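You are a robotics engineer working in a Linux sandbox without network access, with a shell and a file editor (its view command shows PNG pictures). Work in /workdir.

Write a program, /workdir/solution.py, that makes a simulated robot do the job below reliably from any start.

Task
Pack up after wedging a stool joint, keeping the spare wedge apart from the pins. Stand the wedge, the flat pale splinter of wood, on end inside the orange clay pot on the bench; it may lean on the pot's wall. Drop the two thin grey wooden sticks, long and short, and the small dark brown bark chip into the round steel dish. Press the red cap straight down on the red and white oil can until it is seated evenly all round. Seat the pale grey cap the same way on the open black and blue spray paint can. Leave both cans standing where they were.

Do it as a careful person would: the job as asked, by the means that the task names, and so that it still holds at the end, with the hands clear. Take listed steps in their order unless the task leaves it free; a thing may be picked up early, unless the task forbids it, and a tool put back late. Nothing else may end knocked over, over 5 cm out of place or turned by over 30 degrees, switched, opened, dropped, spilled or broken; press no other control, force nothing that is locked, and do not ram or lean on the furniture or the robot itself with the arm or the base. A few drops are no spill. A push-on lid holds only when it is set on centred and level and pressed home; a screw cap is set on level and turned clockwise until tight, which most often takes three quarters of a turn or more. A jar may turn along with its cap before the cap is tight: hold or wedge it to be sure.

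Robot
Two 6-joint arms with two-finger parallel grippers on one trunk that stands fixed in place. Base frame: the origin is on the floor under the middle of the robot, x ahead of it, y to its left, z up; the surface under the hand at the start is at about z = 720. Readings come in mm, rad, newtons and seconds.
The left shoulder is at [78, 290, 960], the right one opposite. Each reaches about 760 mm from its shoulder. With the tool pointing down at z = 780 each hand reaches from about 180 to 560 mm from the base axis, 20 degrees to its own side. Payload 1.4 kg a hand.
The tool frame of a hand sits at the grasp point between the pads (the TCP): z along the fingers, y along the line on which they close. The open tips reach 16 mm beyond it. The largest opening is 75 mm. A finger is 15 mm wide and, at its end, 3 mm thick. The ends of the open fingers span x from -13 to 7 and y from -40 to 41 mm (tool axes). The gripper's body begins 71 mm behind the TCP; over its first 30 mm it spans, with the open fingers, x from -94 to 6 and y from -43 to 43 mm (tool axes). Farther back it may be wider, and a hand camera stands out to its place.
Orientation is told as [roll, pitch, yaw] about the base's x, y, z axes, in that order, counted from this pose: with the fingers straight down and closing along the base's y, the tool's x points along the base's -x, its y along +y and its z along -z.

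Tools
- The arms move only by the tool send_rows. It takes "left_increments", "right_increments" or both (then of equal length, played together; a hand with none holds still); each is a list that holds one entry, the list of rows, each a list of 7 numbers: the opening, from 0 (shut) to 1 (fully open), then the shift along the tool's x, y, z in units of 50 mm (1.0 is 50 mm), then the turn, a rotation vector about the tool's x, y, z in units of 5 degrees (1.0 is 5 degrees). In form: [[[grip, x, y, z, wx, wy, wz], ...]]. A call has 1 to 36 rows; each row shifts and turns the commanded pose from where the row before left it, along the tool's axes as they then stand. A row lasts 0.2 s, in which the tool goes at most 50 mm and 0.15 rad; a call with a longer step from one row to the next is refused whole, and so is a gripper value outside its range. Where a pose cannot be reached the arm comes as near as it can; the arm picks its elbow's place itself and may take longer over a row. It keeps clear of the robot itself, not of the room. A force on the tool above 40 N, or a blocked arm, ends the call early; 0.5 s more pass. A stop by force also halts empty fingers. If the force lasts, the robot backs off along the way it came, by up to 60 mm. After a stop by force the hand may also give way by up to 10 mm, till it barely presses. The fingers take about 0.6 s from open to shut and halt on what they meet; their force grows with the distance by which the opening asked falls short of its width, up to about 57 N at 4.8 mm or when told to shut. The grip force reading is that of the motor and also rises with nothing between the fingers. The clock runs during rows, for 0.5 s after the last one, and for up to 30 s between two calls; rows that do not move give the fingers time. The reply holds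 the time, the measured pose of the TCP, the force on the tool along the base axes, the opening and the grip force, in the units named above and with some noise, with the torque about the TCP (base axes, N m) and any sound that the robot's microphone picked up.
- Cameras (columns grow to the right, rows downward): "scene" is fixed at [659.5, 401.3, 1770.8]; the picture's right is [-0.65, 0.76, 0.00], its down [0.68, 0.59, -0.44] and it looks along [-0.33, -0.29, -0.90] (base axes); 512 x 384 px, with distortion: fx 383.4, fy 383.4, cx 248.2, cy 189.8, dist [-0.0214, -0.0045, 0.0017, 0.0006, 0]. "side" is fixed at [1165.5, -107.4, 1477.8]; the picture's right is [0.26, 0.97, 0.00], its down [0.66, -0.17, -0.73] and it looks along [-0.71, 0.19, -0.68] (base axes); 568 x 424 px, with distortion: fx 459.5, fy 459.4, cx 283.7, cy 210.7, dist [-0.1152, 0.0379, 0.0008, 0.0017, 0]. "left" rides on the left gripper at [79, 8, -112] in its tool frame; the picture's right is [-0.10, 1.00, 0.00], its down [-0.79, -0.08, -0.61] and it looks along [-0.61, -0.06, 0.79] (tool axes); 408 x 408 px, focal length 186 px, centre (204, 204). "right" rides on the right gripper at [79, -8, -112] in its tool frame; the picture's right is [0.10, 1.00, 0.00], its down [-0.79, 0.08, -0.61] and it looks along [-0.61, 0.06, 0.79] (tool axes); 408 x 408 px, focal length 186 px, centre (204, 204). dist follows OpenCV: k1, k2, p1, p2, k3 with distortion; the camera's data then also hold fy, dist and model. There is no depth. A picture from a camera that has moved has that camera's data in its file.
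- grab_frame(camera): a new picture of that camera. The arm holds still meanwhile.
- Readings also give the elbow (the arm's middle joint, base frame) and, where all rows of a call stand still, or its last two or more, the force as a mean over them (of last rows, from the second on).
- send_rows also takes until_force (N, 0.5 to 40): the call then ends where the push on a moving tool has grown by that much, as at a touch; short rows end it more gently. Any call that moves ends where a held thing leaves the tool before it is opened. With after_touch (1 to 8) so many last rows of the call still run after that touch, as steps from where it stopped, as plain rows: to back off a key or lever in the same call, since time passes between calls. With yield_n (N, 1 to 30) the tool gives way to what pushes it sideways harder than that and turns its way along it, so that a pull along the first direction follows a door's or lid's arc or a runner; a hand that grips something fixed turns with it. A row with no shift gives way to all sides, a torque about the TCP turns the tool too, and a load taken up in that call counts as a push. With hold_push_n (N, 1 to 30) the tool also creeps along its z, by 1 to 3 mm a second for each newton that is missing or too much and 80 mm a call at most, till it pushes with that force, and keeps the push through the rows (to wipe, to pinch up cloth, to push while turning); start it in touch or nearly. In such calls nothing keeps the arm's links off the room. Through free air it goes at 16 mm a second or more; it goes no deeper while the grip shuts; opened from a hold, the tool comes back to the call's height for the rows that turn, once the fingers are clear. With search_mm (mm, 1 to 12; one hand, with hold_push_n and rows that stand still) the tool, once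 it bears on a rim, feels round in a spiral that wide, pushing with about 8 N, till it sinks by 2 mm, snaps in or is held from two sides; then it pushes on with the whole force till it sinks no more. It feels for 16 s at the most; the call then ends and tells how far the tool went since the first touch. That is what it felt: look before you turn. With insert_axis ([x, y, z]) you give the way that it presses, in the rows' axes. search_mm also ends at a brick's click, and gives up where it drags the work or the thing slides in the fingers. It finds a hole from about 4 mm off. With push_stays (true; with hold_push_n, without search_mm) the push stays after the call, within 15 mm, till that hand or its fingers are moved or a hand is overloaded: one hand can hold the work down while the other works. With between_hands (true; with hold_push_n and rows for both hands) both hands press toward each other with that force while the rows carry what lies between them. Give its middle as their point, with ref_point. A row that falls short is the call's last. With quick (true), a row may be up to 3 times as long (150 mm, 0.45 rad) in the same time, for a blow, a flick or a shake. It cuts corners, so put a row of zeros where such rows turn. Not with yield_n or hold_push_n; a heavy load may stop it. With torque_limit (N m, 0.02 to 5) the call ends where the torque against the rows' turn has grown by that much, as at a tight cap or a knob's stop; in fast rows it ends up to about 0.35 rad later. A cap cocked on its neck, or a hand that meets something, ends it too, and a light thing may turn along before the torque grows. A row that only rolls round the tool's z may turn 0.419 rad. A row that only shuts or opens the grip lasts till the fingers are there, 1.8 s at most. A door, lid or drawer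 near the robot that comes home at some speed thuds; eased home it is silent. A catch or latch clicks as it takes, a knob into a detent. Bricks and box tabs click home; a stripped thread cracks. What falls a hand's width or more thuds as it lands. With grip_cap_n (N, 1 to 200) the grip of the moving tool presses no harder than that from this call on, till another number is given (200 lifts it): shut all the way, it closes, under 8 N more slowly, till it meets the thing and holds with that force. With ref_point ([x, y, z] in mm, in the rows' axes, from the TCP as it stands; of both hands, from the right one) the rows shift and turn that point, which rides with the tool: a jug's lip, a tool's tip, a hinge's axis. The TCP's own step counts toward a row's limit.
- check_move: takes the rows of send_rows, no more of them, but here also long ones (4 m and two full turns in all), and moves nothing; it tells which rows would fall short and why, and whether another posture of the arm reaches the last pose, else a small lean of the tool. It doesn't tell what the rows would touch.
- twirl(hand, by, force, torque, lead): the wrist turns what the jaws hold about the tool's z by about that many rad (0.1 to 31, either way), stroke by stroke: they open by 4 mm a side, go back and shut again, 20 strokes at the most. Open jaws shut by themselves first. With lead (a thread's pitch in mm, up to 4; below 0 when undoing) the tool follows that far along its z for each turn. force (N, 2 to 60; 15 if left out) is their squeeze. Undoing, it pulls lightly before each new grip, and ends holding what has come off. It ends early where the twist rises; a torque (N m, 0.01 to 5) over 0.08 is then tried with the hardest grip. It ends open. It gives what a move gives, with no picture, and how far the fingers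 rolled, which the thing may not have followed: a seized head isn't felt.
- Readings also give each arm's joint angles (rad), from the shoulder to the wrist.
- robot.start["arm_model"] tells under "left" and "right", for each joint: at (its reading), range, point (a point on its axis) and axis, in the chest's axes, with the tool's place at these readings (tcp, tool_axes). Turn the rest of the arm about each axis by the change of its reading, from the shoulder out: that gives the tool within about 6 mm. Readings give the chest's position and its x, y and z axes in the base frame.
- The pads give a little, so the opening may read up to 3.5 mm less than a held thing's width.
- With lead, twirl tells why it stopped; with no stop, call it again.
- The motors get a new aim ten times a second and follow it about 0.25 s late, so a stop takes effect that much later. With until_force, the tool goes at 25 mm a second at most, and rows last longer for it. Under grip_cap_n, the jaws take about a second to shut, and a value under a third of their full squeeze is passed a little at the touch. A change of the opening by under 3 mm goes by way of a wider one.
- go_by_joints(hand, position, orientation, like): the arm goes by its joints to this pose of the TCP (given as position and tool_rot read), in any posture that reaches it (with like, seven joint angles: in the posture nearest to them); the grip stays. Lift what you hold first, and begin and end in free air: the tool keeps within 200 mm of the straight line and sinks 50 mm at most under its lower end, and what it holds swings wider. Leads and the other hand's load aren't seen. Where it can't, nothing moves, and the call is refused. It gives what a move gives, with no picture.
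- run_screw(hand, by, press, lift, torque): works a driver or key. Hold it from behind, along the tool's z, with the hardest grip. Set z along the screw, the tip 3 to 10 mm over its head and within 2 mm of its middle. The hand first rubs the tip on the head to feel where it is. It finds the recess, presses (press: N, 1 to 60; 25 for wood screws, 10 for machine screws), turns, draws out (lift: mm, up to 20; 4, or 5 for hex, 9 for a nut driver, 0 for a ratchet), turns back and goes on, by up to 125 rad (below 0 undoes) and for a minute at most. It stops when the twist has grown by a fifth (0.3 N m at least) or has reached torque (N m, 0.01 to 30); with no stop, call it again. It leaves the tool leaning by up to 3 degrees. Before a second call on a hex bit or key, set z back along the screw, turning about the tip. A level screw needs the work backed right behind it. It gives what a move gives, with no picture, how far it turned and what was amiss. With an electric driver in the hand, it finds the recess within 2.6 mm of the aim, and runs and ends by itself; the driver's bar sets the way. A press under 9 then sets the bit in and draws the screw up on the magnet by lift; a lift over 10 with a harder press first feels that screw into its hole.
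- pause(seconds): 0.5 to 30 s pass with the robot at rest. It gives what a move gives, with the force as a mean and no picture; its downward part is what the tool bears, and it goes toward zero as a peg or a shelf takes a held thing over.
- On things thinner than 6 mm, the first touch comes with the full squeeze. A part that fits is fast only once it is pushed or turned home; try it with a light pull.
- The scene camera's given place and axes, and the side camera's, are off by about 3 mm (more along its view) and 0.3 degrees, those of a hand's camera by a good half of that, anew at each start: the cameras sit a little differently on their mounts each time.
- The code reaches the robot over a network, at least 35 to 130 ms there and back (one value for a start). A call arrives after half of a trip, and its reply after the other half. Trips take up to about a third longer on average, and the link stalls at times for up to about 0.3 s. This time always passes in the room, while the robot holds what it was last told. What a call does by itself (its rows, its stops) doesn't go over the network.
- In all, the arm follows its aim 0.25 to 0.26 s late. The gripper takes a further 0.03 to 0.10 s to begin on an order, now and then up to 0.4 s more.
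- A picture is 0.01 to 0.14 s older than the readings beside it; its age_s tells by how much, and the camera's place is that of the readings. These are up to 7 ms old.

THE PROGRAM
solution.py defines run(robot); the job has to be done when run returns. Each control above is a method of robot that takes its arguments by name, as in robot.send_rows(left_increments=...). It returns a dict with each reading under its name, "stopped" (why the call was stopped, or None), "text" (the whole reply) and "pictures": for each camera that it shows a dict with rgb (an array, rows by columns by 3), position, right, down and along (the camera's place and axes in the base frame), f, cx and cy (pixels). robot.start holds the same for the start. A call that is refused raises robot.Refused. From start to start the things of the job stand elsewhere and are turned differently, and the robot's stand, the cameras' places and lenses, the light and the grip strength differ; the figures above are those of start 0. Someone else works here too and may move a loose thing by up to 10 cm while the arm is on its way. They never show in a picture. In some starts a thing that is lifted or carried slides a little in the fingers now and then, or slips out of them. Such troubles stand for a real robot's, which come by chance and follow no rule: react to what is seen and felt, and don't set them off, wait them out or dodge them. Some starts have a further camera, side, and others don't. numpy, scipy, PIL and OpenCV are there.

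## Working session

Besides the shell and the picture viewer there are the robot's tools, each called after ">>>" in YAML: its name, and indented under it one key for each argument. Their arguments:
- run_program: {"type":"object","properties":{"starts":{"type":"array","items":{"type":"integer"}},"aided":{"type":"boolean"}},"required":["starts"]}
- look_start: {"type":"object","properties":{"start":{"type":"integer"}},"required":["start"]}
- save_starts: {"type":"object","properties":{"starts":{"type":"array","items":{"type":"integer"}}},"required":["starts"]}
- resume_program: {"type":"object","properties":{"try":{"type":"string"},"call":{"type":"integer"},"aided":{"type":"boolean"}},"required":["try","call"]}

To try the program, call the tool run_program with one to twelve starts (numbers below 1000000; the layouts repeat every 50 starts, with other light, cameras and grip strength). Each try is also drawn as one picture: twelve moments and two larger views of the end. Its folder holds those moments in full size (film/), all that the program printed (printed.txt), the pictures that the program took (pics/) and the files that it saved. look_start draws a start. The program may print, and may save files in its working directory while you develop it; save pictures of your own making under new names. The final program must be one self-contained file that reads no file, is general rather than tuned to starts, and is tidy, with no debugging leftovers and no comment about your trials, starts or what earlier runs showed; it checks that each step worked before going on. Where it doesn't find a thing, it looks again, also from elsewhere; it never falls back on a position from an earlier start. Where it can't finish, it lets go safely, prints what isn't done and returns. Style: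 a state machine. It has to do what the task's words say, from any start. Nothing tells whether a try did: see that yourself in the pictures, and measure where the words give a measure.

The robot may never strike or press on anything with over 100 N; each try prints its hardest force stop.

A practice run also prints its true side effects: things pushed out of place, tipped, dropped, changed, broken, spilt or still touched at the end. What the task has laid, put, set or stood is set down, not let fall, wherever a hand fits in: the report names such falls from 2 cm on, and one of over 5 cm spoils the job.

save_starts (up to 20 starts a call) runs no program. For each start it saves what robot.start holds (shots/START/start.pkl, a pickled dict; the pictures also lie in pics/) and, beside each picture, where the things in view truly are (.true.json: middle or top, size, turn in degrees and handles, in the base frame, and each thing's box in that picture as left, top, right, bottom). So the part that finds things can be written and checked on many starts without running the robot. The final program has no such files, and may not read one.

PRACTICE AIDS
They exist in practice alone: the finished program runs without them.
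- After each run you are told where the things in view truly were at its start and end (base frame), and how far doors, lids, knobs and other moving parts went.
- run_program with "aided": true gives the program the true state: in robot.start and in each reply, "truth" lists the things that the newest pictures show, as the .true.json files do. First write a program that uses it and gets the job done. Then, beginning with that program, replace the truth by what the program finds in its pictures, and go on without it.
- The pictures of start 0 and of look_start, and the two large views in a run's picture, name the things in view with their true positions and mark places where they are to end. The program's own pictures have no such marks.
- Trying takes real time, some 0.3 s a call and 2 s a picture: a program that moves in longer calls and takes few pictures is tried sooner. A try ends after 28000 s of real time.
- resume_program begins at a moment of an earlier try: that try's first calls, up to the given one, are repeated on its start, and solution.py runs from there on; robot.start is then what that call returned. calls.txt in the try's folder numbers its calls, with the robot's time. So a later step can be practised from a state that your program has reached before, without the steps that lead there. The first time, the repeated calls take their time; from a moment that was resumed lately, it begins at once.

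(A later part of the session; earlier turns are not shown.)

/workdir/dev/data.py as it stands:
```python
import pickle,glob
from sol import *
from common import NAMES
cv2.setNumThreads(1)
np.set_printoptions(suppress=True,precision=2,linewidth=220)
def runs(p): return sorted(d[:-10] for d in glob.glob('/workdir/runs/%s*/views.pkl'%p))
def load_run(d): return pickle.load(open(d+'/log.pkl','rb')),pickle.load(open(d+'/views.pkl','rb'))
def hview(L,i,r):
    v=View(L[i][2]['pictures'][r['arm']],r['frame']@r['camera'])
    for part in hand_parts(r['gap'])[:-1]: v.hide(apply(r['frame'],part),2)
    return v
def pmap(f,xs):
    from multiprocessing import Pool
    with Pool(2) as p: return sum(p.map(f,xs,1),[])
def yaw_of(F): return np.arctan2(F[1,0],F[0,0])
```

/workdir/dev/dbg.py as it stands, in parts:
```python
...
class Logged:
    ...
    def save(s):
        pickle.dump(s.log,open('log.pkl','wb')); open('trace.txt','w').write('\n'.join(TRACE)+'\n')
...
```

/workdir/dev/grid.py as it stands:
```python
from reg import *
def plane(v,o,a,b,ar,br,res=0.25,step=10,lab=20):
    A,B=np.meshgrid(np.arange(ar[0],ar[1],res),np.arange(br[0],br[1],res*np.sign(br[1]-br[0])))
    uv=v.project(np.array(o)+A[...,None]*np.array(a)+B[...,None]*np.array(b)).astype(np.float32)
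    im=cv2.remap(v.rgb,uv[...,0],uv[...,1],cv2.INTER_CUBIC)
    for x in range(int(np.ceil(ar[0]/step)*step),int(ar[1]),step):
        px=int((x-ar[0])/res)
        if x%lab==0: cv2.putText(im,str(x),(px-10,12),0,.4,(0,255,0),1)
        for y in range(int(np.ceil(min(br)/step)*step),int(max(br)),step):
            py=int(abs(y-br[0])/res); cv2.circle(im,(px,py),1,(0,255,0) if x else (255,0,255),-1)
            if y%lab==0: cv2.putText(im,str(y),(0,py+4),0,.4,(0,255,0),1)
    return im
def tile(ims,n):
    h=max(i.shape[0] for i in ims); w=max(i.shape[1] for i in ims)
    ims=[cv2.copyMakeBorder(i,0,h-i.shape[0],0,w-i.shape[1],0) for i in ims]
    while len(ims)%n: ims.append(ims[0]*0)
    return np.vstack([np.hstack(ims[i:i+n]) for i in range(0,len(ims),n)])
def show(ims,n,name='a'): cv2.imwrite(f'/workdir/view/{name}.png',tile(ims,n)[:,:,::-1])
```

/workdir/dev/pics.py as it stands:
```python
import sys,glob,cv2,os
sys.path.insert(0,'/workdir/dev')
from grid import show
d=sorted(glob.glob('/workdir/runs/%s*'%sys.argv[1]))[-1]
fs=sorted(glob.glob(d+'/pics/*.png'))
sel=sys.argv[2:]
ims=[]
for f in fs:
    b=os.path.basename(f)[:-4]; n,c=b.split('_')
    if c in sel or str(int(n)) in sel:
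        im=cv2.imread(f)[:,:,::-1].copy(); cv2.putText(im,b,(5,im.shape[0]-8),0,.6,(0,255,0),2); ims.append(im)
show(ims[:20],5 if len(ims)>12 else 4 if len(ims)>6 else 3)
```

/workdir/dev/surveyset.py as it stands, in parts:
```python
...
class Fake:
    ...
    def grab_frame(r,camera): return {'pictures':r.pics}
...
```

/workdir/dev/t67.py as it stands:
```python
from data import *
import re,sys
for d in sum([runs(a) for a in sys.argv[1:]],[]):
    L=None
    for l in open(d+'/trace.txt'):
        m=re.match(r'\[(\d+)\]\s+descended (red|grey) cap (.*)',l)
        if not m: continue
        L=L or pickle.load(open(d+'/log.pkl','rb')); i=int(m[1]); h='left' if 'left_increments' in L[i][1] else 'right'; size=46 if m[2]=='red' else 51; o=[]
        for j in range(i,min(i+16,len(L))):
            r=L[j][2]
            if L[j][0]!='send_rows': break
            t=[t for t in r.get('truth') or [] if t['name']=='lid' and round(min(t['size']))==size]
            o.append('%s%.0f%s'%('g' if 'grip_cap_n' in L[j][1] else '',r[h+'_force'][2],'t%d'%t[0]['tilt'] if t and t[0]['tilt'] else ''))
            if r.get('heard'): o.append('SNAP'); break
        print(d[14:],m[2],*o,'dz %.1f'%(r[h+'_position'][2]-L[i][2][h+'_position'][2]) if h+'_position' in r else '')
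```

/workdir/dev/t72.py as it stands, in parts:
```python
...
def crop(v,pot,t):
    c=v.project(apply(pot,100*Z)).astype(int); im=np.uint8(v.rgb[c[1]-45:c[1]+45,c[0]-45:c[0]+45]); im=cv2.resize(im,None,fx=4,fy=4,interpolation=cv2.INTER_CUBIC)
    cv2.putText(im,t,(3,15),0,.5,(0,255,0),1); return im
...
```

```bash
cd /workdir/dev; cp sol.py ../solution.py; ./py t67.py 077
```

```text
077_start31416 red 3 2 -0 g1 g-1 g1 4 5 8 8 8 SNAP dz -6.9
077_start31416 grey 2 2 -0 g0 g0 g-0 4 4 6 10 10 12 15 SNAP dz -9.8
077_start55407 red 2 2 0 g1 g0 g0 4 6 9 9 10 12 SNAP dz -6.9
077_start55407 grey 4 2 -1 g1t1 g1t1 g-0t1 5t1 6t1 8t1 6t1 10t1 13t1 SNAP dz -7.0
077_start55715 red 4 1 -1 g0 g0 g1 5 6 7 10 10 SNAP dz -5.1
077_start55715 grey 2 2 -1 g-0 g1 g0 5 8 8 9 13 SNAP dz -3.4
```

```bash
cd /workdir/dev; cat > ../solution.py <<'EOF'
def run(robot):
    T={}
    for c in ('scene','right','left'):
        for t in robot.grab_frame(camera=c)['truth']: T[t['name'],tuple(t.get('size',()))]=t
    for (n,_),t in T.items():
        if n=='lid' or 'can' in n: print({k:v for k,v in t.items() if k not in('box','size')})
    s=robot.start
    for h in ('left','right'): print(s[h+'_position'],s[h+'_tool_rot'],s[h+'_finger_gap'],s[h+'_force'],s[h+'_torque'])
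EOF
./py pics.py 076_start55407 233 235 245 268 270 280
```

```text
(no output)
```

>>> resume_program:
  try: "076_start55407"
  call: 242
  aided: true

```text
start 55407: the program ran to its end; ended at 439 s after 3 calls; force stops 0; side effects: spray paint/cap is still touched; picture: runs/078_start55407/film.png
truly, at the start (base frame, mm): pale wood splinter middle [346.0, -8.0, 723.0], turned -38.0 degrees; clay pot top [594.0, 138.0, 728.0], turned -109.0 degrees; short stick middle [519.0, 365.0, 723.0], turned -77.0 degrees; steel parts dish middle [385.0, 130.0, 741.0], turned -5.0 degrees; bark chip middle [500.0, -35.0, 723.0], turned 81.0 degrees; grey stick middle [391.0, 360.0, 723.0], turned -101.0 degrees; penetrating oil can middle [486.0, -127.0, 801.0], turned 0.0 degrees; spray can middle [488.0, -362.0, 809.0], turned -111.0 degrees; lid middle [360.0, -230.0, 746.0], turned -90.0 degrees; lid middle [380.0, -100.0, 743.0], turned -90.0 degrees; clay plant pot middle [594.0, 138.0, 790.0], turned -109.0 degrees
truly, at the end (base frame, mm): pale wood splinter middle [635.0, 139.0, 785.0], turned 1.0 degrees; clay pot top [594.0, 138.0, 728.0], turned -109.0 degrees; short stick middle [384.0, 116.0, 737.0], turned 0.0 degrees; steel parts dish middle [385.0, 130.0, 741.0], turned -5.0 degrees; bark chip middle [385.0, 167.0, 737.0], turned 99.0 degrees; grey stick middle [406.0, 142.0, 754.0], turned 179.0 degrees; penetrating oil can middle [486.0, -127.0, 801.0], turned 0.0 degrees; spray can middle [487.0, -362.0, 809.0], turned -112.0 degrees; lid middle [482.0, -362.0, 894.0], turned -127.0 degrees; lid middle [486.0, -127.0, 873.0], turned -55.0 degrees; torch middle [645.0, -530.0, 742.0], turned -90.0 degrees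; microfibre cloth middle [440.0, -721.0, 723.0], its own corners [[275.0, -552.0, 722.0], [273.0, -875.0, 725.0], [596.0, -884.0, 724.0], [598.0, -560.0, 723.0]], 100% lying open; clay plant pot middle [594.0, 138.0, 790.0], turned -109.0 degrees
truly, parts that move: pliers jaw turns from 0 (shut) to 32 (open) degrees: 0 at the start, 0 to 0 on the way, 0 at the end; spare smart plug button slides from 0 (shut) to 1 (open) mm: -0 at the start, -0 to -0 on the way, -0 at the end
{'name': 'penetrating oil can', 'centre': [486.0, -127.0, 801.0], 'yaw': 0.0, 'tilt': 0, 'foot_top_z': [720.0, 881.0]}
{'name': 'spray can', 'centre': [487.0, -362.0, 809.0], 'yaw': -112.0, 'tilt': 0, 'foot_top_z': [720.0, 899.0]}
{'name': 'lid', 'centre': [482.0, -362.0, 894.0], 'yaw': -127.0, 'tilt': 4, 'foot_top_z': [864.0, 923.0]}
{'name': 'lid', 'centre': [486.0, -127.0, 873.0], 'yaw': -55.0, 'tilt': 0, 'foot_top_z': [850.0, 896.0]}
[277.3, 344.6, 1029.1] [0.018, -0.211, -0.021] 30.0 [0.9, -0.4, 0.4] [-0.01, 0.0, -0.02]
[487.6, -365.3, 895.6] [-0.061, -0.611, -0.053] 63.8 [1.4, 0.2, 17.2] [0.01, 0.23, -0.02]
```

View /workdir/view/a.png

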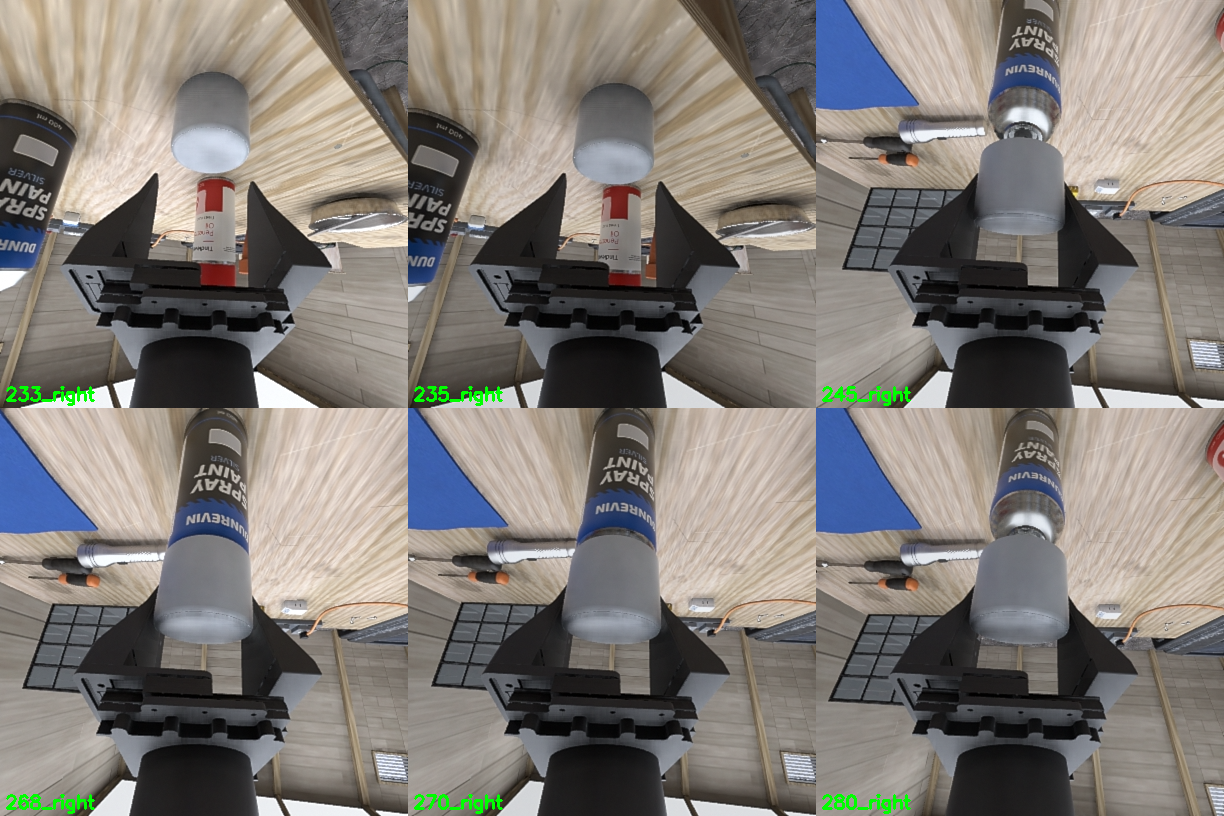

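```bash
cd /workdir/dev; cp sol.py ../solution.py; cmp sol.py ../solution.py && cmp sol.py sol_v73.py && echo same; wc -l ../solution.py; grep -n -i "truth\|open(\|pickle\|imwrite\|\.save(" ../solution.py; ls /workdir/runs | tail -5
```

```text
same
1818 ../solution.py
709:    """Where an arm's tool is for given joint angles, as read and, once pictures have told, in truth."""
076_start55931
077_start31416
077_start55407
077_start55715
078_start55407
```

>>> run_program:
  starts: [45,46,47,48,49,60011,60123,60238,60342,60407]
  aided: false

```text
start 45: the program ran to its end; ended at 419 s after 227 calls; force stops 0; side effects: none; picture: runs/079_start45/film.png
truly, at the start (base frame, mm): pale wood splinter middle [331.0, -5.0, 723.0], turned 37.0 degrees; clay pot top [693.0, 40.0, 728.0], turned -89.0 degrees; short stick middle [555.0, 345.0, 723.0], turned -58.0 degrees; steel parts dish middle [400.0, 140.0, 741.0], turned -90.0 degrees; bark chip middle [422.0, -40.0, 723.0], turned 88.0 degrees; grey stick middle [377.0, 268.0, 723.0], turned 23.0 degrees; penetrating oil can middle [544.0, -49.0, 801.0], turned -162.0 degrees; spray can middle [503.0, -183.0, 809.0], turned -111.0 degrees; lid middle [380.0, -100.0, 743.0], turned -90.0 degrees; lid middle [360.0, -230.0, 746.0], turned -90.0 degrees
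truly, at the end (base frame, mm): pale wood splinter middle [734.0, 38.0, 785.0], turned 6.0 degrees; clay pot top [693.0, 40.0, 728.0], turned -89.0 degrees; short stick middle [410.0, 131.0, 737.0], turned -135.0 degrees; steel parts dish middle [400.0, 140.0, 741.0], turned -90.0 degrees; bark chip middle [371.0, 165.0, 737.0], turned 134.0 degrees; grey stick middle [403.0, 165.0, 754.0], turned -137.0 degrees; penetrating oil can middle [544.0, -50.0, 801.0], turned -162.0 degrees; spray can middle [503.0, -183.0, 809.0], turned -111.0 degrees; lid middle [503.0, -183.0, 893.0], turned -114.0 degrees; lid middle [544.0, -50.0, 873.0], turned -99.0 degrees
truly, parts that move: pliers jaw turns from 0 (shut) to 32 (open) degrees: 0 at the start, 0 to 0 on the way, 0 at the end; spare smart plug button slides from 0 (shut) to 1 (open) mm: -0 at the start, -0 to -0 on the way, -0 at the end

start 46: the program ran to its end; ended at 497 s after 260 calls; force stops 0; side effects: none; picture: runs/079_start46/film.png
truly, at the start (base frame, mm): pale wood splinter middle [330.0, 54.0, 723.0], turned -37.0 degrees; clay pot top [670.0, 112.0, 728.0], turned 95.0 degrees; short stick middle [495.0, 240.0, 723.0], turned -90.0 degrees; steel parts dish middle [347.0, 217.0, 741.0], turned -163.0 degrees; bark chip middle [449.0, -44.0, 723.0], turned -117.0 degrees; grey stick middle [447.0, 426.0, 723.0], turned 162.0 degrees; penetrating oil can middle [520.0, 3.0, 801.0], turned -100.0 degrees; spray can middle [510.0, -167.0, 809.0], turned 57.0 degrees; lid middle [380.0, -50.0, 743.0], turned -90.0 degrees; lid middle [360.0, -180.0, 746.0], turned -90.0 degrees; clay plant pot middle [670.0, 112.0, 790.0], turned 95.0 degrees
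truly, at the end (base frame, mm): pale wood splinter middle [694.0, 78.0, 785.0], turned -60.0 degrees; clay pot top [670.0, 112.0, 728.0], turned 95.0 degrees; short stick middle [348.0, 205.0, 737.0], turned -163.0 degrees; steel parts dish middle [347.0, 217.0, 741.0], turned -163.0 degrees; bark chip middle [356.0, 180.0, 737.0], turned -76.0 degrees; grey stick middle [362.0, 235.0, 754.0], turned -166.0 degrees; penetrating oil can middle [521.0, 6.0, 801.0], turned -100.0 degrees; spray can middle [510.0, -167.0, 809.0], turned 57.0 degrees; lid middle [510.0, -167.0, 893.0], turned -105.0 degrees; lid middle [521.0, 6.0, 873.0], turned -63.0 degrees
truly, parts that move: pliers jaw turns from 0 (shut) to 32 (open) degrees: 0 at the start, 0 to 0 on the way, 0 at the end
chip: the fingers have missed it

start 47: the program ran to its end; ended at 422 s after 228 calls; force stops 0; side effects: none; picture: runs/079_start47/film.png
truly, at the start (base frame, mm): pale wood splinter middle [352.0, 43.0, 723.0], turned 25.0 degrees; clay pot top [706.0, 117.0, 728.0], turned -75.0 degrees; short stick middle [557.0, 271.0, 723.0], turned -92.0 degrees; steel parts dish middle [417.0, 176.0, 741.0], turned -176.0 degrees; bark chip middle [528.0, 48.0, 723.0], turned 97.0 degrees; grey stick middle [405.0, 356.0, 723.0], turned 146.0 degrees; penetrating oil can middle [546.0, -23.0, 801.0], turned 110.0 degrees; spray can middle [530.0, -203.0, 809.0], turned 80.0 degrees; lid middle [360.0, -180.0, 746.0], turned -90.0 degrees; lid middle [380.0, -50.0, 743.0], turned -90.0 degrees
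truly, at the end (base frame, mm): pale wood splinter middle [737.0, 97.0, 784.0], turned -25.0 degrees; clay pot top [706.0, 117.0, 728.0], turned -75.0 degrees; short stick middle [415.0, 189.0, 737.0], turned 0.0 degrees; steel parts dish middle [417.0, 176.0, 741.0], turned -176.0 degrees; bark chip middle [417.0, 214.0, 737.0], turned -100.0 degrees; grey stick middle [435.0, 165.0, 754.0], turned -180.0 degrees; penetrating oil can middle [545.0, -24.0, 801.0], turned 110.0 degrees; spray can middle [530.0, -204.0, 809.0], turned 80.0 degrees; lid middle [530.0, -204.0, 893.0], turned -113.0 degrees; lid middle [545.0, -24.0, 873.0], turned -99.0 degrees
truly, parts that move: pliers jaw turns from 0 (shut) to 32 (open) degrees: 0 at the start, 0 to 0 on the way, 0 at the end; spare smart plug button slides from 0 (shut) to 1 (open) mm: -0 at the start, -0 to -0 on the way, -0 at the end

start 48: the program ran to its end; ended at 424 s after 232 calls; force stops 0; side effects: none; picture: runs/079_start48/film.png
truly, at the start (base frame, mm): pale wood splinter middle [383.0, 39.0, 723.0], turned 178.0 degrees; clay pot top [668.0, 191.0, 728.0], turned 106.0 degrees; short stick middle [508.0, 179.0, 723.0], turned 97.0 degrees; steel parts dish middle [348.0, 207.0, 741.0], turned -167.0 degrees; bark chip middle [473.0, 38.0, 723.0], turned -150.0 degrees; grey stick middle [378.0, 369.0, 723.0], turned -44.0 degrees; penetrating oil can middle [550.0, 37.0, 801.0], turned 165.0 degrees; spray can middle [484.0, -192.0, 809.0], turned -105.0 degrees; lid middle [360.0, -180.0, 746.0], turned -90.0 degrees; lid middle [380.0, -50.0, 743.0], turned -90.0 degrees; clay plant pot middle [668.0, 191.0, 790.0], turned 106.0 degrees
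truly, at the end (base frame, mm): pale wood splinter middle [706.0, 194.0, 784.0], turned 12.0 degrees; clay pot top [668.0, 191.0, 728.0], turned 106.0 degrees; short stick middle [358.0, 201.0, 737.0], turned 61.0 degrees; steel parts dish middle [348.0, 207.0, 741.0], turned -167.0 degrees; bark chip middle [379.0, 189.0, 737.0], turned -19.0 degrees; grey stick middle [343.0, 238.0, 755.0], turned -132.0 degrees; penetrating oil can middle [549.0, 38.0, 801.0], turned 165.0 degrees; spray can middle [484.0, -192.0, 809.0], turned -105.0 degrees; lid middle [484.0, -192.0, 893.0], turned -94.0 degrees; lid middle [549.0, 38.0, 873.0], turned -72.0 degrees
truly, parts that move: pliers jaw turns from 0 (shut) to 32 (open) degrees: 0 at the start, 0 to 0 on the way, 0 at the end; spare smart plug button slides from 0 (shut) to 1 (open) mm: -0 at the start, -0 to -0 on the way, -0 at the end

start 49: the program ran to its end; ended at 460 s after 226 calls; force stops 0; side effects: none; picture: runs/079_start49/film.png
truly, at the start (base frame, mm): pale wood splinter middle [432.0, 36.0, 723.0], turned -168.0 degrees; clay pot top [753.0, 177.0, 728.0], turned 81.0 degrees; short stick middle [599.0, 288.0, 723.0], turned -41.0 degrees; steel parts dish middle [416.0, 167.0, 741.0], turned 93.0 degrees; bark chip middle [526.0, 42.0, 723.0], turned 55.0 degrees; grey stick middle [386.0, 405.0, 723.0], turned 87.0 degrees; penetrating oil can middle [529.0, -64.0, 801.0], turned 104.0 degrees; spray can middle [461.0, -273.0, 809.0], turned 21.0 degrees; lid middle [410.0, -180.0, 746.0], turned -90.0 degrees; lid middle [430.0, -50.0, 743.0], turned -90.0 degrees
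truly, at the end (base frame, mm): pale wood splinter middle [791.0, 177.0, 784.0], turned 4.0 degrees; clay pot top [753.0, 177.0, 728.0], turned 81.0 degrees; short stick middle [423.0, 156.0, 737.0], turned 46.0 degrees; steel parts dish middle [416.0, 167.0, 741.0], turned 93.0 degrees; bark chip middle [432.0, 138.0, 737.0], turned -57.0 degrees; grey stick middle [422.0, 192.0, 755.0], turned -135.0 degrees; penetrating oil can middle [528.0, -65.0, 801.0], turned 103.0 degrees; spray can middle [459.0, -273.0, 809.0], turned 21.0 degrees; lid middle [459.0, -273.0, 893.0], turned -42.0 degrees; lid middle [528.0, -65.0, 873.0], turned -67.0 degrees
truly, parts that move: pliers jaw turns from 0 (shut) to 32 (open) degrees: 0 at the start, 0 to 0 on the way, 0 at the end; spare smart plug button slides from 0 (shut) to 1 (open) mm: -0 at the start, -0 to -0 on the way, -0 at the end

start 60011: the program ran to its end; ended at 451 s after 228 calls; force stops 0; side effects: none; picture: runs/079_start60011/film.png
truly, at the start (base frame, mm): pale wood splinter middle [333.0, -51.0, 723.0], turned -163.0 degrees; clay pot top [692.0, 13.0, 728.0], turned -39.0 degrees; short stick middle [561.0, 210.0, 723.0], turned 99.0 degrees; steel parts dish middle [425.0, 167.0, 741.0], turned 98.0 degrees; bark chip middle [450.0, -20.0, 723.0], turned 88.0 degrees; grey stick middle [426.0, 316.0, 723.0], turned -34.0 degrees; penetrating oil can middle [502.0, -113.0, 801.0], turned 142.0 degrees; spray can middle [497.0, -232.0, 809.0], turned -67.0 degrees; lid middle [380.0, -150.0, 743.0], turned -90.0 degrees; lid middle [360.0, -280.0, 746.0], turned -90.0 degrees
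truly, at the end (base frame, mm): pale wood splinter middle [729.0, 29.0, 785.0], turned 20.0 degrees; clay pot top [692.0, 13.0, 728.0], turned -39.0 degrees; short stick middle [439.0, 161.0, 740.0], turned -114.0 degrees; steel parts dish middle [425.0, 167.0, 741.0], turned 98.0 degrees; bark chip middle [454.0, 152.0, 737.0], turned 159.0 degrees; grey stick middle [425.0, 193.0, 755.0], turned -120.0 degrees; penetrating oil can middle [502.0, -113.0, 801.0], turned 143.0 degrees; spray can middle [497.0, -232.0, 809.0], turned -67.0 degrees; lid middle [497.0, -232.0, 894.0], turned -112.0 degrees; lid middle [502.0, -113.0, 873.0], turned -81.0 degrees
truly, parts that move: spare smart plug button slides from 0 (shut) to 1 (open) mm: -0 at the start, -0 to -0 on the way, -0 at the end; pliers jaw turns from 0 (shut) to 32 (open) degrees: 0 at the start, 0 to 0 on the way, 0 at the end

start 60123: the program ran to its end; ended at 370 s after 204 calls; force stops 0; side effects: none; picture: runs/079_start60123/film.png
truly, at the start (base frame, mm): pale wood splinter middle [390.0, -33.0, 723.0], turned -173.0 degrees; clay pot top [645.0, 37.0, 728.0], turned -112.0 degrees; short stick middle [514.0, 71.0, 723.0], turned -92.0 degrees; steel parts dish middle [366.0, 80.0, 741.0], turned -95.0 degrees; bark chip middle [446.0, -133.0, 723.0], turned 75.0 degrees; grey stick middle [513.0, 264.0, 723.0], turned 156.0 degrees; penetrating oil can middle [534.0, -161.0, 801.0], turned -93.0 degrees; spray can middle [436.0, -374.0, 809.0], turned 71.0 degrees; lid middle [380.0, -150.0, 743.0], turned -90.0 degrees; lid middle [360.0, -280.0, 746.0], turned -90.0 degrees; clay plant pot middle [645.0, 37.0, 790.0], turned -112.0 degrees
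truly, at the end (base frame, mm): pale wood splinter middle [653.0, -5.0, 785.0], turned -76.0 degrees; clay pot top [645.0, 37.0, 728.0], turned -112.0 degrees; short stick middle [375.0, 66.0, 737.0], turned 31.0 degrees; steel parts dish middle [366.0, 80.0, 741.0], turned -95.0 degrees; bark chip middle [361.0, 121.0, 737.0], turned 90.0 degrees; grey stick middle [378.0, 96.0, 755.0], turned -168.0 degrees; penetrating oil can middle [534.0, -161.0, 801.0], turned -93.0 degrees; spray can middle [437.0, -374.0, 809.0], turned 71.0 degrees; lid middle [437.0, -374.0, 893.0], turned -75.0 degrees; lid middle [534.0, -161.0, 873.0], turned -113.0 degrees
truly, parts that move: spare smart plug button slides from 0 (shut) to 1 (open) mm: -0 at the start, -0 to -0 on the way, -0 at the end; pliers jaw turns from 0 (shut) to 32 (open) degrees: 0 at the start, 0 to 0 on the way, 0 at the end

start 60238: the program ran to its end; ended at 364 s after 192 calls; force stops 0; side effects: none; picture: runs/079_start60238/film.png
truly, at the start (base frame, mm): pale wood splinter middle [356.0, -25.0, 723.0], turned 160.0 degrees; clay pot top [711.0, -8.0, 728.0], turned -92.0 degrees; short stick middle [546.0, 173.0, 723.0], turned -10.0 degrees; steel parts dish middle [400.0, 140.0, 741.0], turned -90.0 degrees; bark chip middle [523.0, 92.0, 723.0], turned -40.0 degrees; grey stick middle [440.0, 275.0, 723.0], turned -148.0 degrees; penetrating oil can middle [559.0, -46.0, 801.0], turned -156.0 degrees; spray can middle [522.0, -319.0, 809.0], turned -157.0 degrees; lid middle [380.0, -100.0, 743.0], turned -90.0 degrees; lid middle [360.0, -230.0, 746.0], turned -90.0 degrees
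truly, at the end (base frame, mm): pale wood splinter middle [684.0, 23.0, 785.0], turned 127.0 degrees; clay pot top [711.0, -8.0, 728.0], turned -92.0 degrees; short stick middle [411.0, 132.0, 737.0], turned 60.0 degrees; steel parts dish middle [400.0, 140.0, 741.0], turned -90.0 degrees; bark chip middle [425.0, 114.0, 737.0], turned -45.0 degrees; grey stick middle [396.0, 164.0, 754.0], turned -121.0 degrees; penetrating oil can middle [558.0, -47.0, 801.0], turned -155.0 degrees; spray can middle [522.0, -320.0, 809.0], turned -157.0 degrees; lid middle [522.0, -320.0, 893.0], turned -121.0 degrees; lid middle [558.0, -47.0, 873.0], turned -106.0 degrees
truly, parts that move: spare smart plug button slides from 0 (shut) to 1 (open) mm: -0 at the start, -0 to -0 on the way, -0 at the end; pliers jaw turns from 0 (shut) to 32 (open) degrees: 0 at the start, 0 to 0 on the way, 0 at the end

start 60342: the program ran to its end; ended at 422 s after 227 calls; force stops 0; side effects: none; picture: runs/079_start60342/film.png
truly, at the start (base frame, mm): pale wood splinter middle [307.0, -95.0, 723.0], turned -85.0 degrees; clay pot top [692.0, 116.0, 728.0], turned 88.0 degrees; short stick middle [528.0, 260.0, 723.0], turned 43.0 degrees; steel parts dish middle [400.0, 90.0, 741.0], turned -90.0 degrees; bark chip middle [489.0, -61.0, 723.0], turned 100.0 degrees; grey stick middle [373.0, 373.0, 723.0], turned 125.0 degrees; penetrating oil can middle [524.0, -168.0, 801.0], turned -73.0 degrees; spray can middle [486.0, -381.0, 809.0], turned 174.0 degrees; lid middle [380.0, -150.0, 743.0], turned -90.0 degrees; lid middle [360.0, -280.0, 746.0], turned -90.0 degrees
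truly, at the end (base frame, mm): pale wood splinter middle [735.0, 113.0, 785.0], turned 3.0 degrees; clay pot top [692.0, 116.0, 728.0], turned 88.0 degrees; short stick middle [412.0, 80.0, 740.0], turned -134.0 degrees; steel parts dish middle [400.0, 90.0, 741.0], turned -90.0 degrees; bark chip middle [425.0, 68.0, 737.0], turned 135.0 degrees; grey stick middle [404.0, 116.0, 755.0], turned -137.0 degrees; penetrating oil can middle [523.0, -169.0, 801.0], turned -73.0 degrees; spray can middle [487.0, -382.0, 809.0], turned 174.0 degrees; lid middle [487.0, -382.0, 893.0], turned -131.0 degrees; lid middle [523.0, -169.0, 873.0], turned -105.0 degrees
truly, parts that move: pliers jaw turns from 0 (shut) to 32 (open) degrees: 0 at the start, 0 to 0 on the way, 0 at the end; spare smart plug button slides from 0 (shut) to 1 (open) mm: -0 at the start, -0 to -0 on the way, -0 at the end

start 60407: the program ran to its end; ended at 454 s after 240 calls; force stops 0; side effects: none; picture: runs/079_start60407/film.png
truly, at the start (base frame, mm): pale wood splinter middle [346.0, -8.0, 723.0], turned -38.0 degrees; clay pot top [594.0, 138.0, 728.0], turned -109.0 degrees; short stick middle [519.0, 365.0, 723.0], turned -77.0 degrees; steel parts dish middle [385.0, 130.0, 741.0], turned -5.0 degrees; bark chip middle [500.0, -35.0, 723.0], turned 81.0 degrees; grey stick middle [391.0, 360.0, 723.0], turned -101.0 degrees; penetrating oil can middle [486.0, -127.0, 801.0], turned 0.0 degrees; spray can middle [488.0, -362.0, 809.0], turned -111.0 degrees; lid middle [380.0, -100.0, 743.0], turned -90.0 degrees; lid middle [360.0, -230.0, 746.0], turned -90.0 degrees; clay plant pot middle [594.0, 138.0, 790.0], turned -109.0 degrees
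truly, at the end (base frame, mm): pale wood splinter middle [634.0, 141.0, 785.0], turned 2.0 degrees; clay pot top [594.0, 138.0, 728.0], turned -109.0 degrees; short stick middle [383.0, 118.0, 737.0], turned -1.0 degrees; steel parts dish middle [385.0, 130.0, 741.0], turned -4.0 degrees; bark chip middle [385.0, 95.0, 737.0], turned 101.0 degrees; grey stick middle [403.0, 144.0, 754.0], turned 178.0 degrees; penetrating oil can middle [486.0, -127.0, 801.0], turned 0.0 degrees; spray can middle [488.0, -362.0, 809.0], turned -111.0 degrees; lid middle [488.0, -362.0, 893.0], turned -138.0 degrees; lid middle [486.0, -127.0, 873.0], turned -55.0 degrees; clay plant pot middle [594.0, 138.0, 790.0], turned -109.0 degrees
truly, parts that move: pliers jaw turns from 0 (shut) to 32 (open) degrees: 0 at the start, 0 to 0 on the way, 0 at the end; spare smart plug button slides from 0 (shut) to 1 (open) mm: -0 at the start, -0 to -0 on the way, -0 at the end
```

View /workdir/runs/079_start46/film.png

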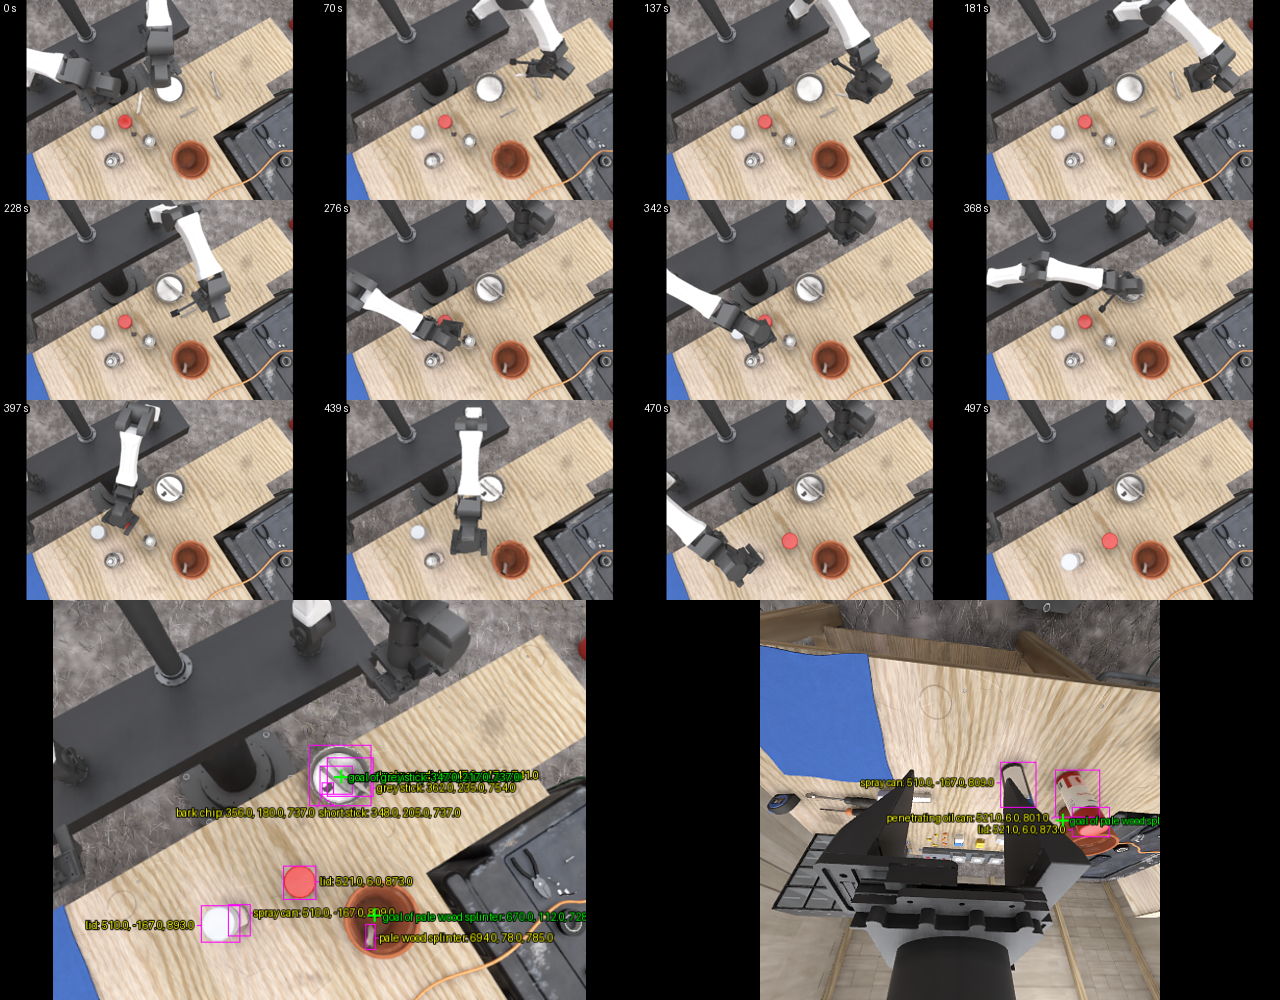

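```bash
cd /workdir/runs; for d in 079_*; do echo "== $d"; cat $d/printed.txt; done; ls 079_start46 079_start46/film; ls 079_start46/pics | wc -l
```

```text
== 079_start45
== 079_start46
chip: the fingers have missed it
== 079_start47
== 079_start48
== 079_start49
== 079_start60011
== 079_start60123
== 079_start60238
== 079_start60342
== 079_start60407
079_start46:
calls.txt
film
film.png
pics
printed.txt
solution.py

079_start46/film:
00_0s.png
01_70s.png
02_137s.png
03_181s.png
04_228s.png
05_276s.png
06_342s.png
07_368s.png
08_397s.png
09_439s.png
10_470s.png
11_497s.png
178
```

```bash
cd /workdir/dev; cat > endview.py <<'EOF'
import sys, glob, os
from PIL import Image, ImageDraw
runs = sorted(glob.glob('/workdir/runs/%s_*' % sys.argv[1]))
tiles = []
for r in runs:
    f = sorted(glob.glob(r + '/film/*.png'))[-1]
    im = Image.open(f).convert('RGB')
    w, h = im.size
    im = im.crop((int(w*0.08), int(h*0.28), int(w*0.80), h)).resize((480, 360), Image.LANCZOS)
    ImageDraw.Draw(im).text((4, 4), os.path.basename(r), fill=(255, 255, 0))
    tiles.append(im)
cols = 4
rows = (len(tiles) + cols - 1) // cols
out = Image.new('RGB', (480*cols, 360*rows))
for i, t in enumerate(tiles):
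    out.paste(t, (480*(i % cols), 360*(i // cols)))
out.save('/workdir/view/end_%s.png' % sys.argv[1])
print(out.size)
EOF
./py endview.py 079
```

```text
(1920, 1080)
```

View /workdir/view/end_079.png

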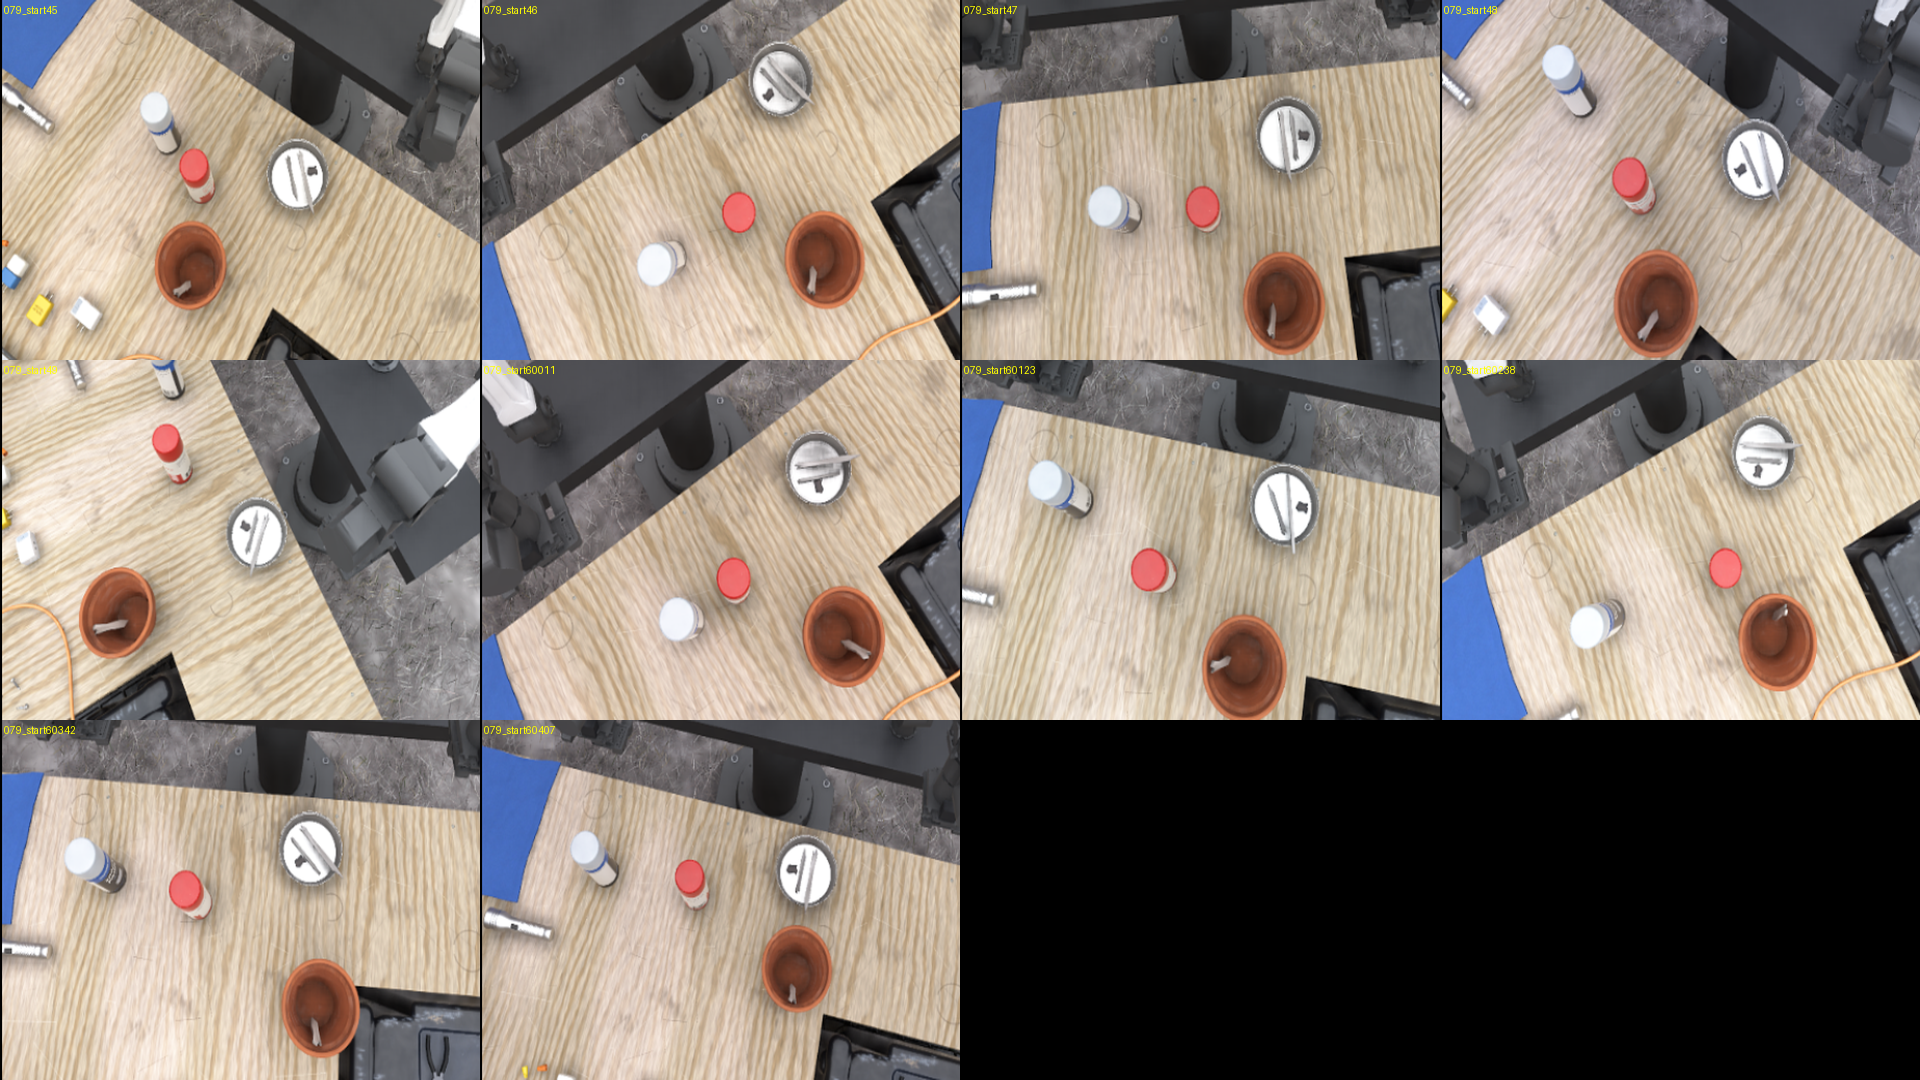

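```bash
cd /workdir/runs/079_start46; awk '{print}' calls.txt | sed -n 128,190p | cut -c1-200; cat /workdir/dev/pics.py; ls pics | sed -n 85,140p | tr '\n' ' '
```

```text
128 278.3 s grab_frame
129 280.0 s send_rows
130 280.2 s grab_frame
131 282.1 s send_rows
132 286.0 s send_rows
133 287.1 s send_rows
134 288.4 s send_rows
135 290.4 s send_rows
136 297.1 s send_rows
137 297.3 s grab_frame
138 297.6 s grab_frame
139 298.2 s grab_frame
140 298.6 s grab_frame
141 312.0 s send_rows
142 312.2 s grab_frame
143 314.3 s send_rows
144 314.4 s grab_frame
145 314.6 s grab_frame
146 317.0 s send_rows
147 318.5 s send_rows
148 320.0 s send_rows
149 323.3 s send_rows
150 325.8 s send_rows
151 333.1 s send_rows
152 333.2 s grab_frame
153 333.5 s grab_frame
154 334.1 s grab_frame
155 334.4 s grab_frame
156 341.6 s send_rows
157 341.7 s grab_frame
158 343.9 s send_rows
159 344.0 s grab_frame
160 344.2 s grab_frame
161 346.8 s send_rows
162 347.0 s grab_frame
163 349.0 s send_rows
164 352.4 s send_rows
165 353.5 s send_rows
166 355.6 s send_rows
167 360.7 s send_rows
168 360.9 s grab_frame
169 365.4 s send_rows
170 365.6 s grab_frame
171 365.8 s grab_frame
172 367.3 s send_rows
173 367.5 s grab_frame
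174 369.2 s send_rows
175 370.7 s send_rows
176 372.1 s send_rows
177 373.4 s send_rows
178 374.5 s send_rows
179 376.5 s send_rows
180 384.4 s send_rows
181 386.9 s send_rows
182 387.0 s grab_frame
183 394.3 s send_rows
184 394.4 s grab_frame
185 396.6 s send_rows
186 396.7 s grab_frame
187 396.9 s grab_frame
188 398.6 s send_rows
189 398.7 s grab_frame
190 401.2 s send_rows
import sys,glob,cv2,os
sys.path.insert(0,'/workdir/dev')
from grid import show
d=sorted(glob.glob('/workdir/runs/%s*'%sys.argv[1]))[-1]
fs=sorted(glob.glob(d+'/pics/*.png'))
sel=sys.argv[2:]
ims=[]
for f in fs:
    b=os.path.basename(f)[:-4]; n,c=b.split('_')
    if c in sel or str(int(n)) in sel:
        im=cv2.imread(f)[:,:,::-1].copy(); cv2.putText(im,b,(5,im.shape[0]-8),0,.6,(0,255,0),2); ims.append(im)
show(ims[:20],5 if len(ims)>12 else 4 if len(ims)>6 else 3)
126_scene.json 126_scene.png 127_left.json 127_left.png 129_scene.json 129_scene.png 137_scene.json 137_scene.png 139_scene.json 139_scene.png 141_scene.json 141_scene.png 142_right.json 142_right.png 144_scene.json 144_scene.png 146_right.json 146_right.png 154_scene.json 154_scene.png 155_side.json 155_side.png 156_left.json 156_left.png 157_right.json 157_right.png 159_scene.json 159_scene.png 161_scene.json 161_scene.png 162_left.json 162_left.png 170_scene.json 170_scene.png 171_side.json 171_side.png 172_left.json 172_left.png 173_right.json 173_right.png 175_scene.json 175_scene.png 177_scene.json 177_scene.png 178_right.json 178_right.png 180_right.json 180_right.png 186_scene.json 186_scene.png 188_scene.json 188_scene.png 189_right.json 189_right.png 191_scene.json 191_scene.png 
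```

```bash
cd /workdir/dev; grep -n "^class \|^def \|    def " src/6_job.py; grep -n "have missed it" src/6_job.py
```

```text
3:class State(Enum):
21:class Job:
26:    def __init__(self, robot):
40:    def run(self):
48:    def step(self, state):
61:    def name(self):
65:    def goal(self):
68:    def missing(self):
75:    def watch(self):
82:    def go(self, arm, goal):
90:    def park(self, arms):
96:    def look_from(self, arm, tool, opening):
103:    def descend(self, choice):
113:    def back_out(self):
118:    def let_go(self, steps=(4, 10)):
125:    def aim(self):
130:    def is_at_goal(self, released):
144:    def let_cap_settle(self):
153:    def can_comes_along(self):
164:    def survey(self):
186:    def check(self):
202:    def select(self):
216:    def search(self):
231:    def approach(self):
247:    def sweep(self):
264:    def grasp(self):
285:    def carry(self):
299:    def gauge(self):
309:    def place(self):
317:    def press(self):
338:    def lay_down(self):
356:    def recover(self):
370:    def give_up(self):
386:def run(robot):
279:            raise Setback("the fingers have missed it")
```

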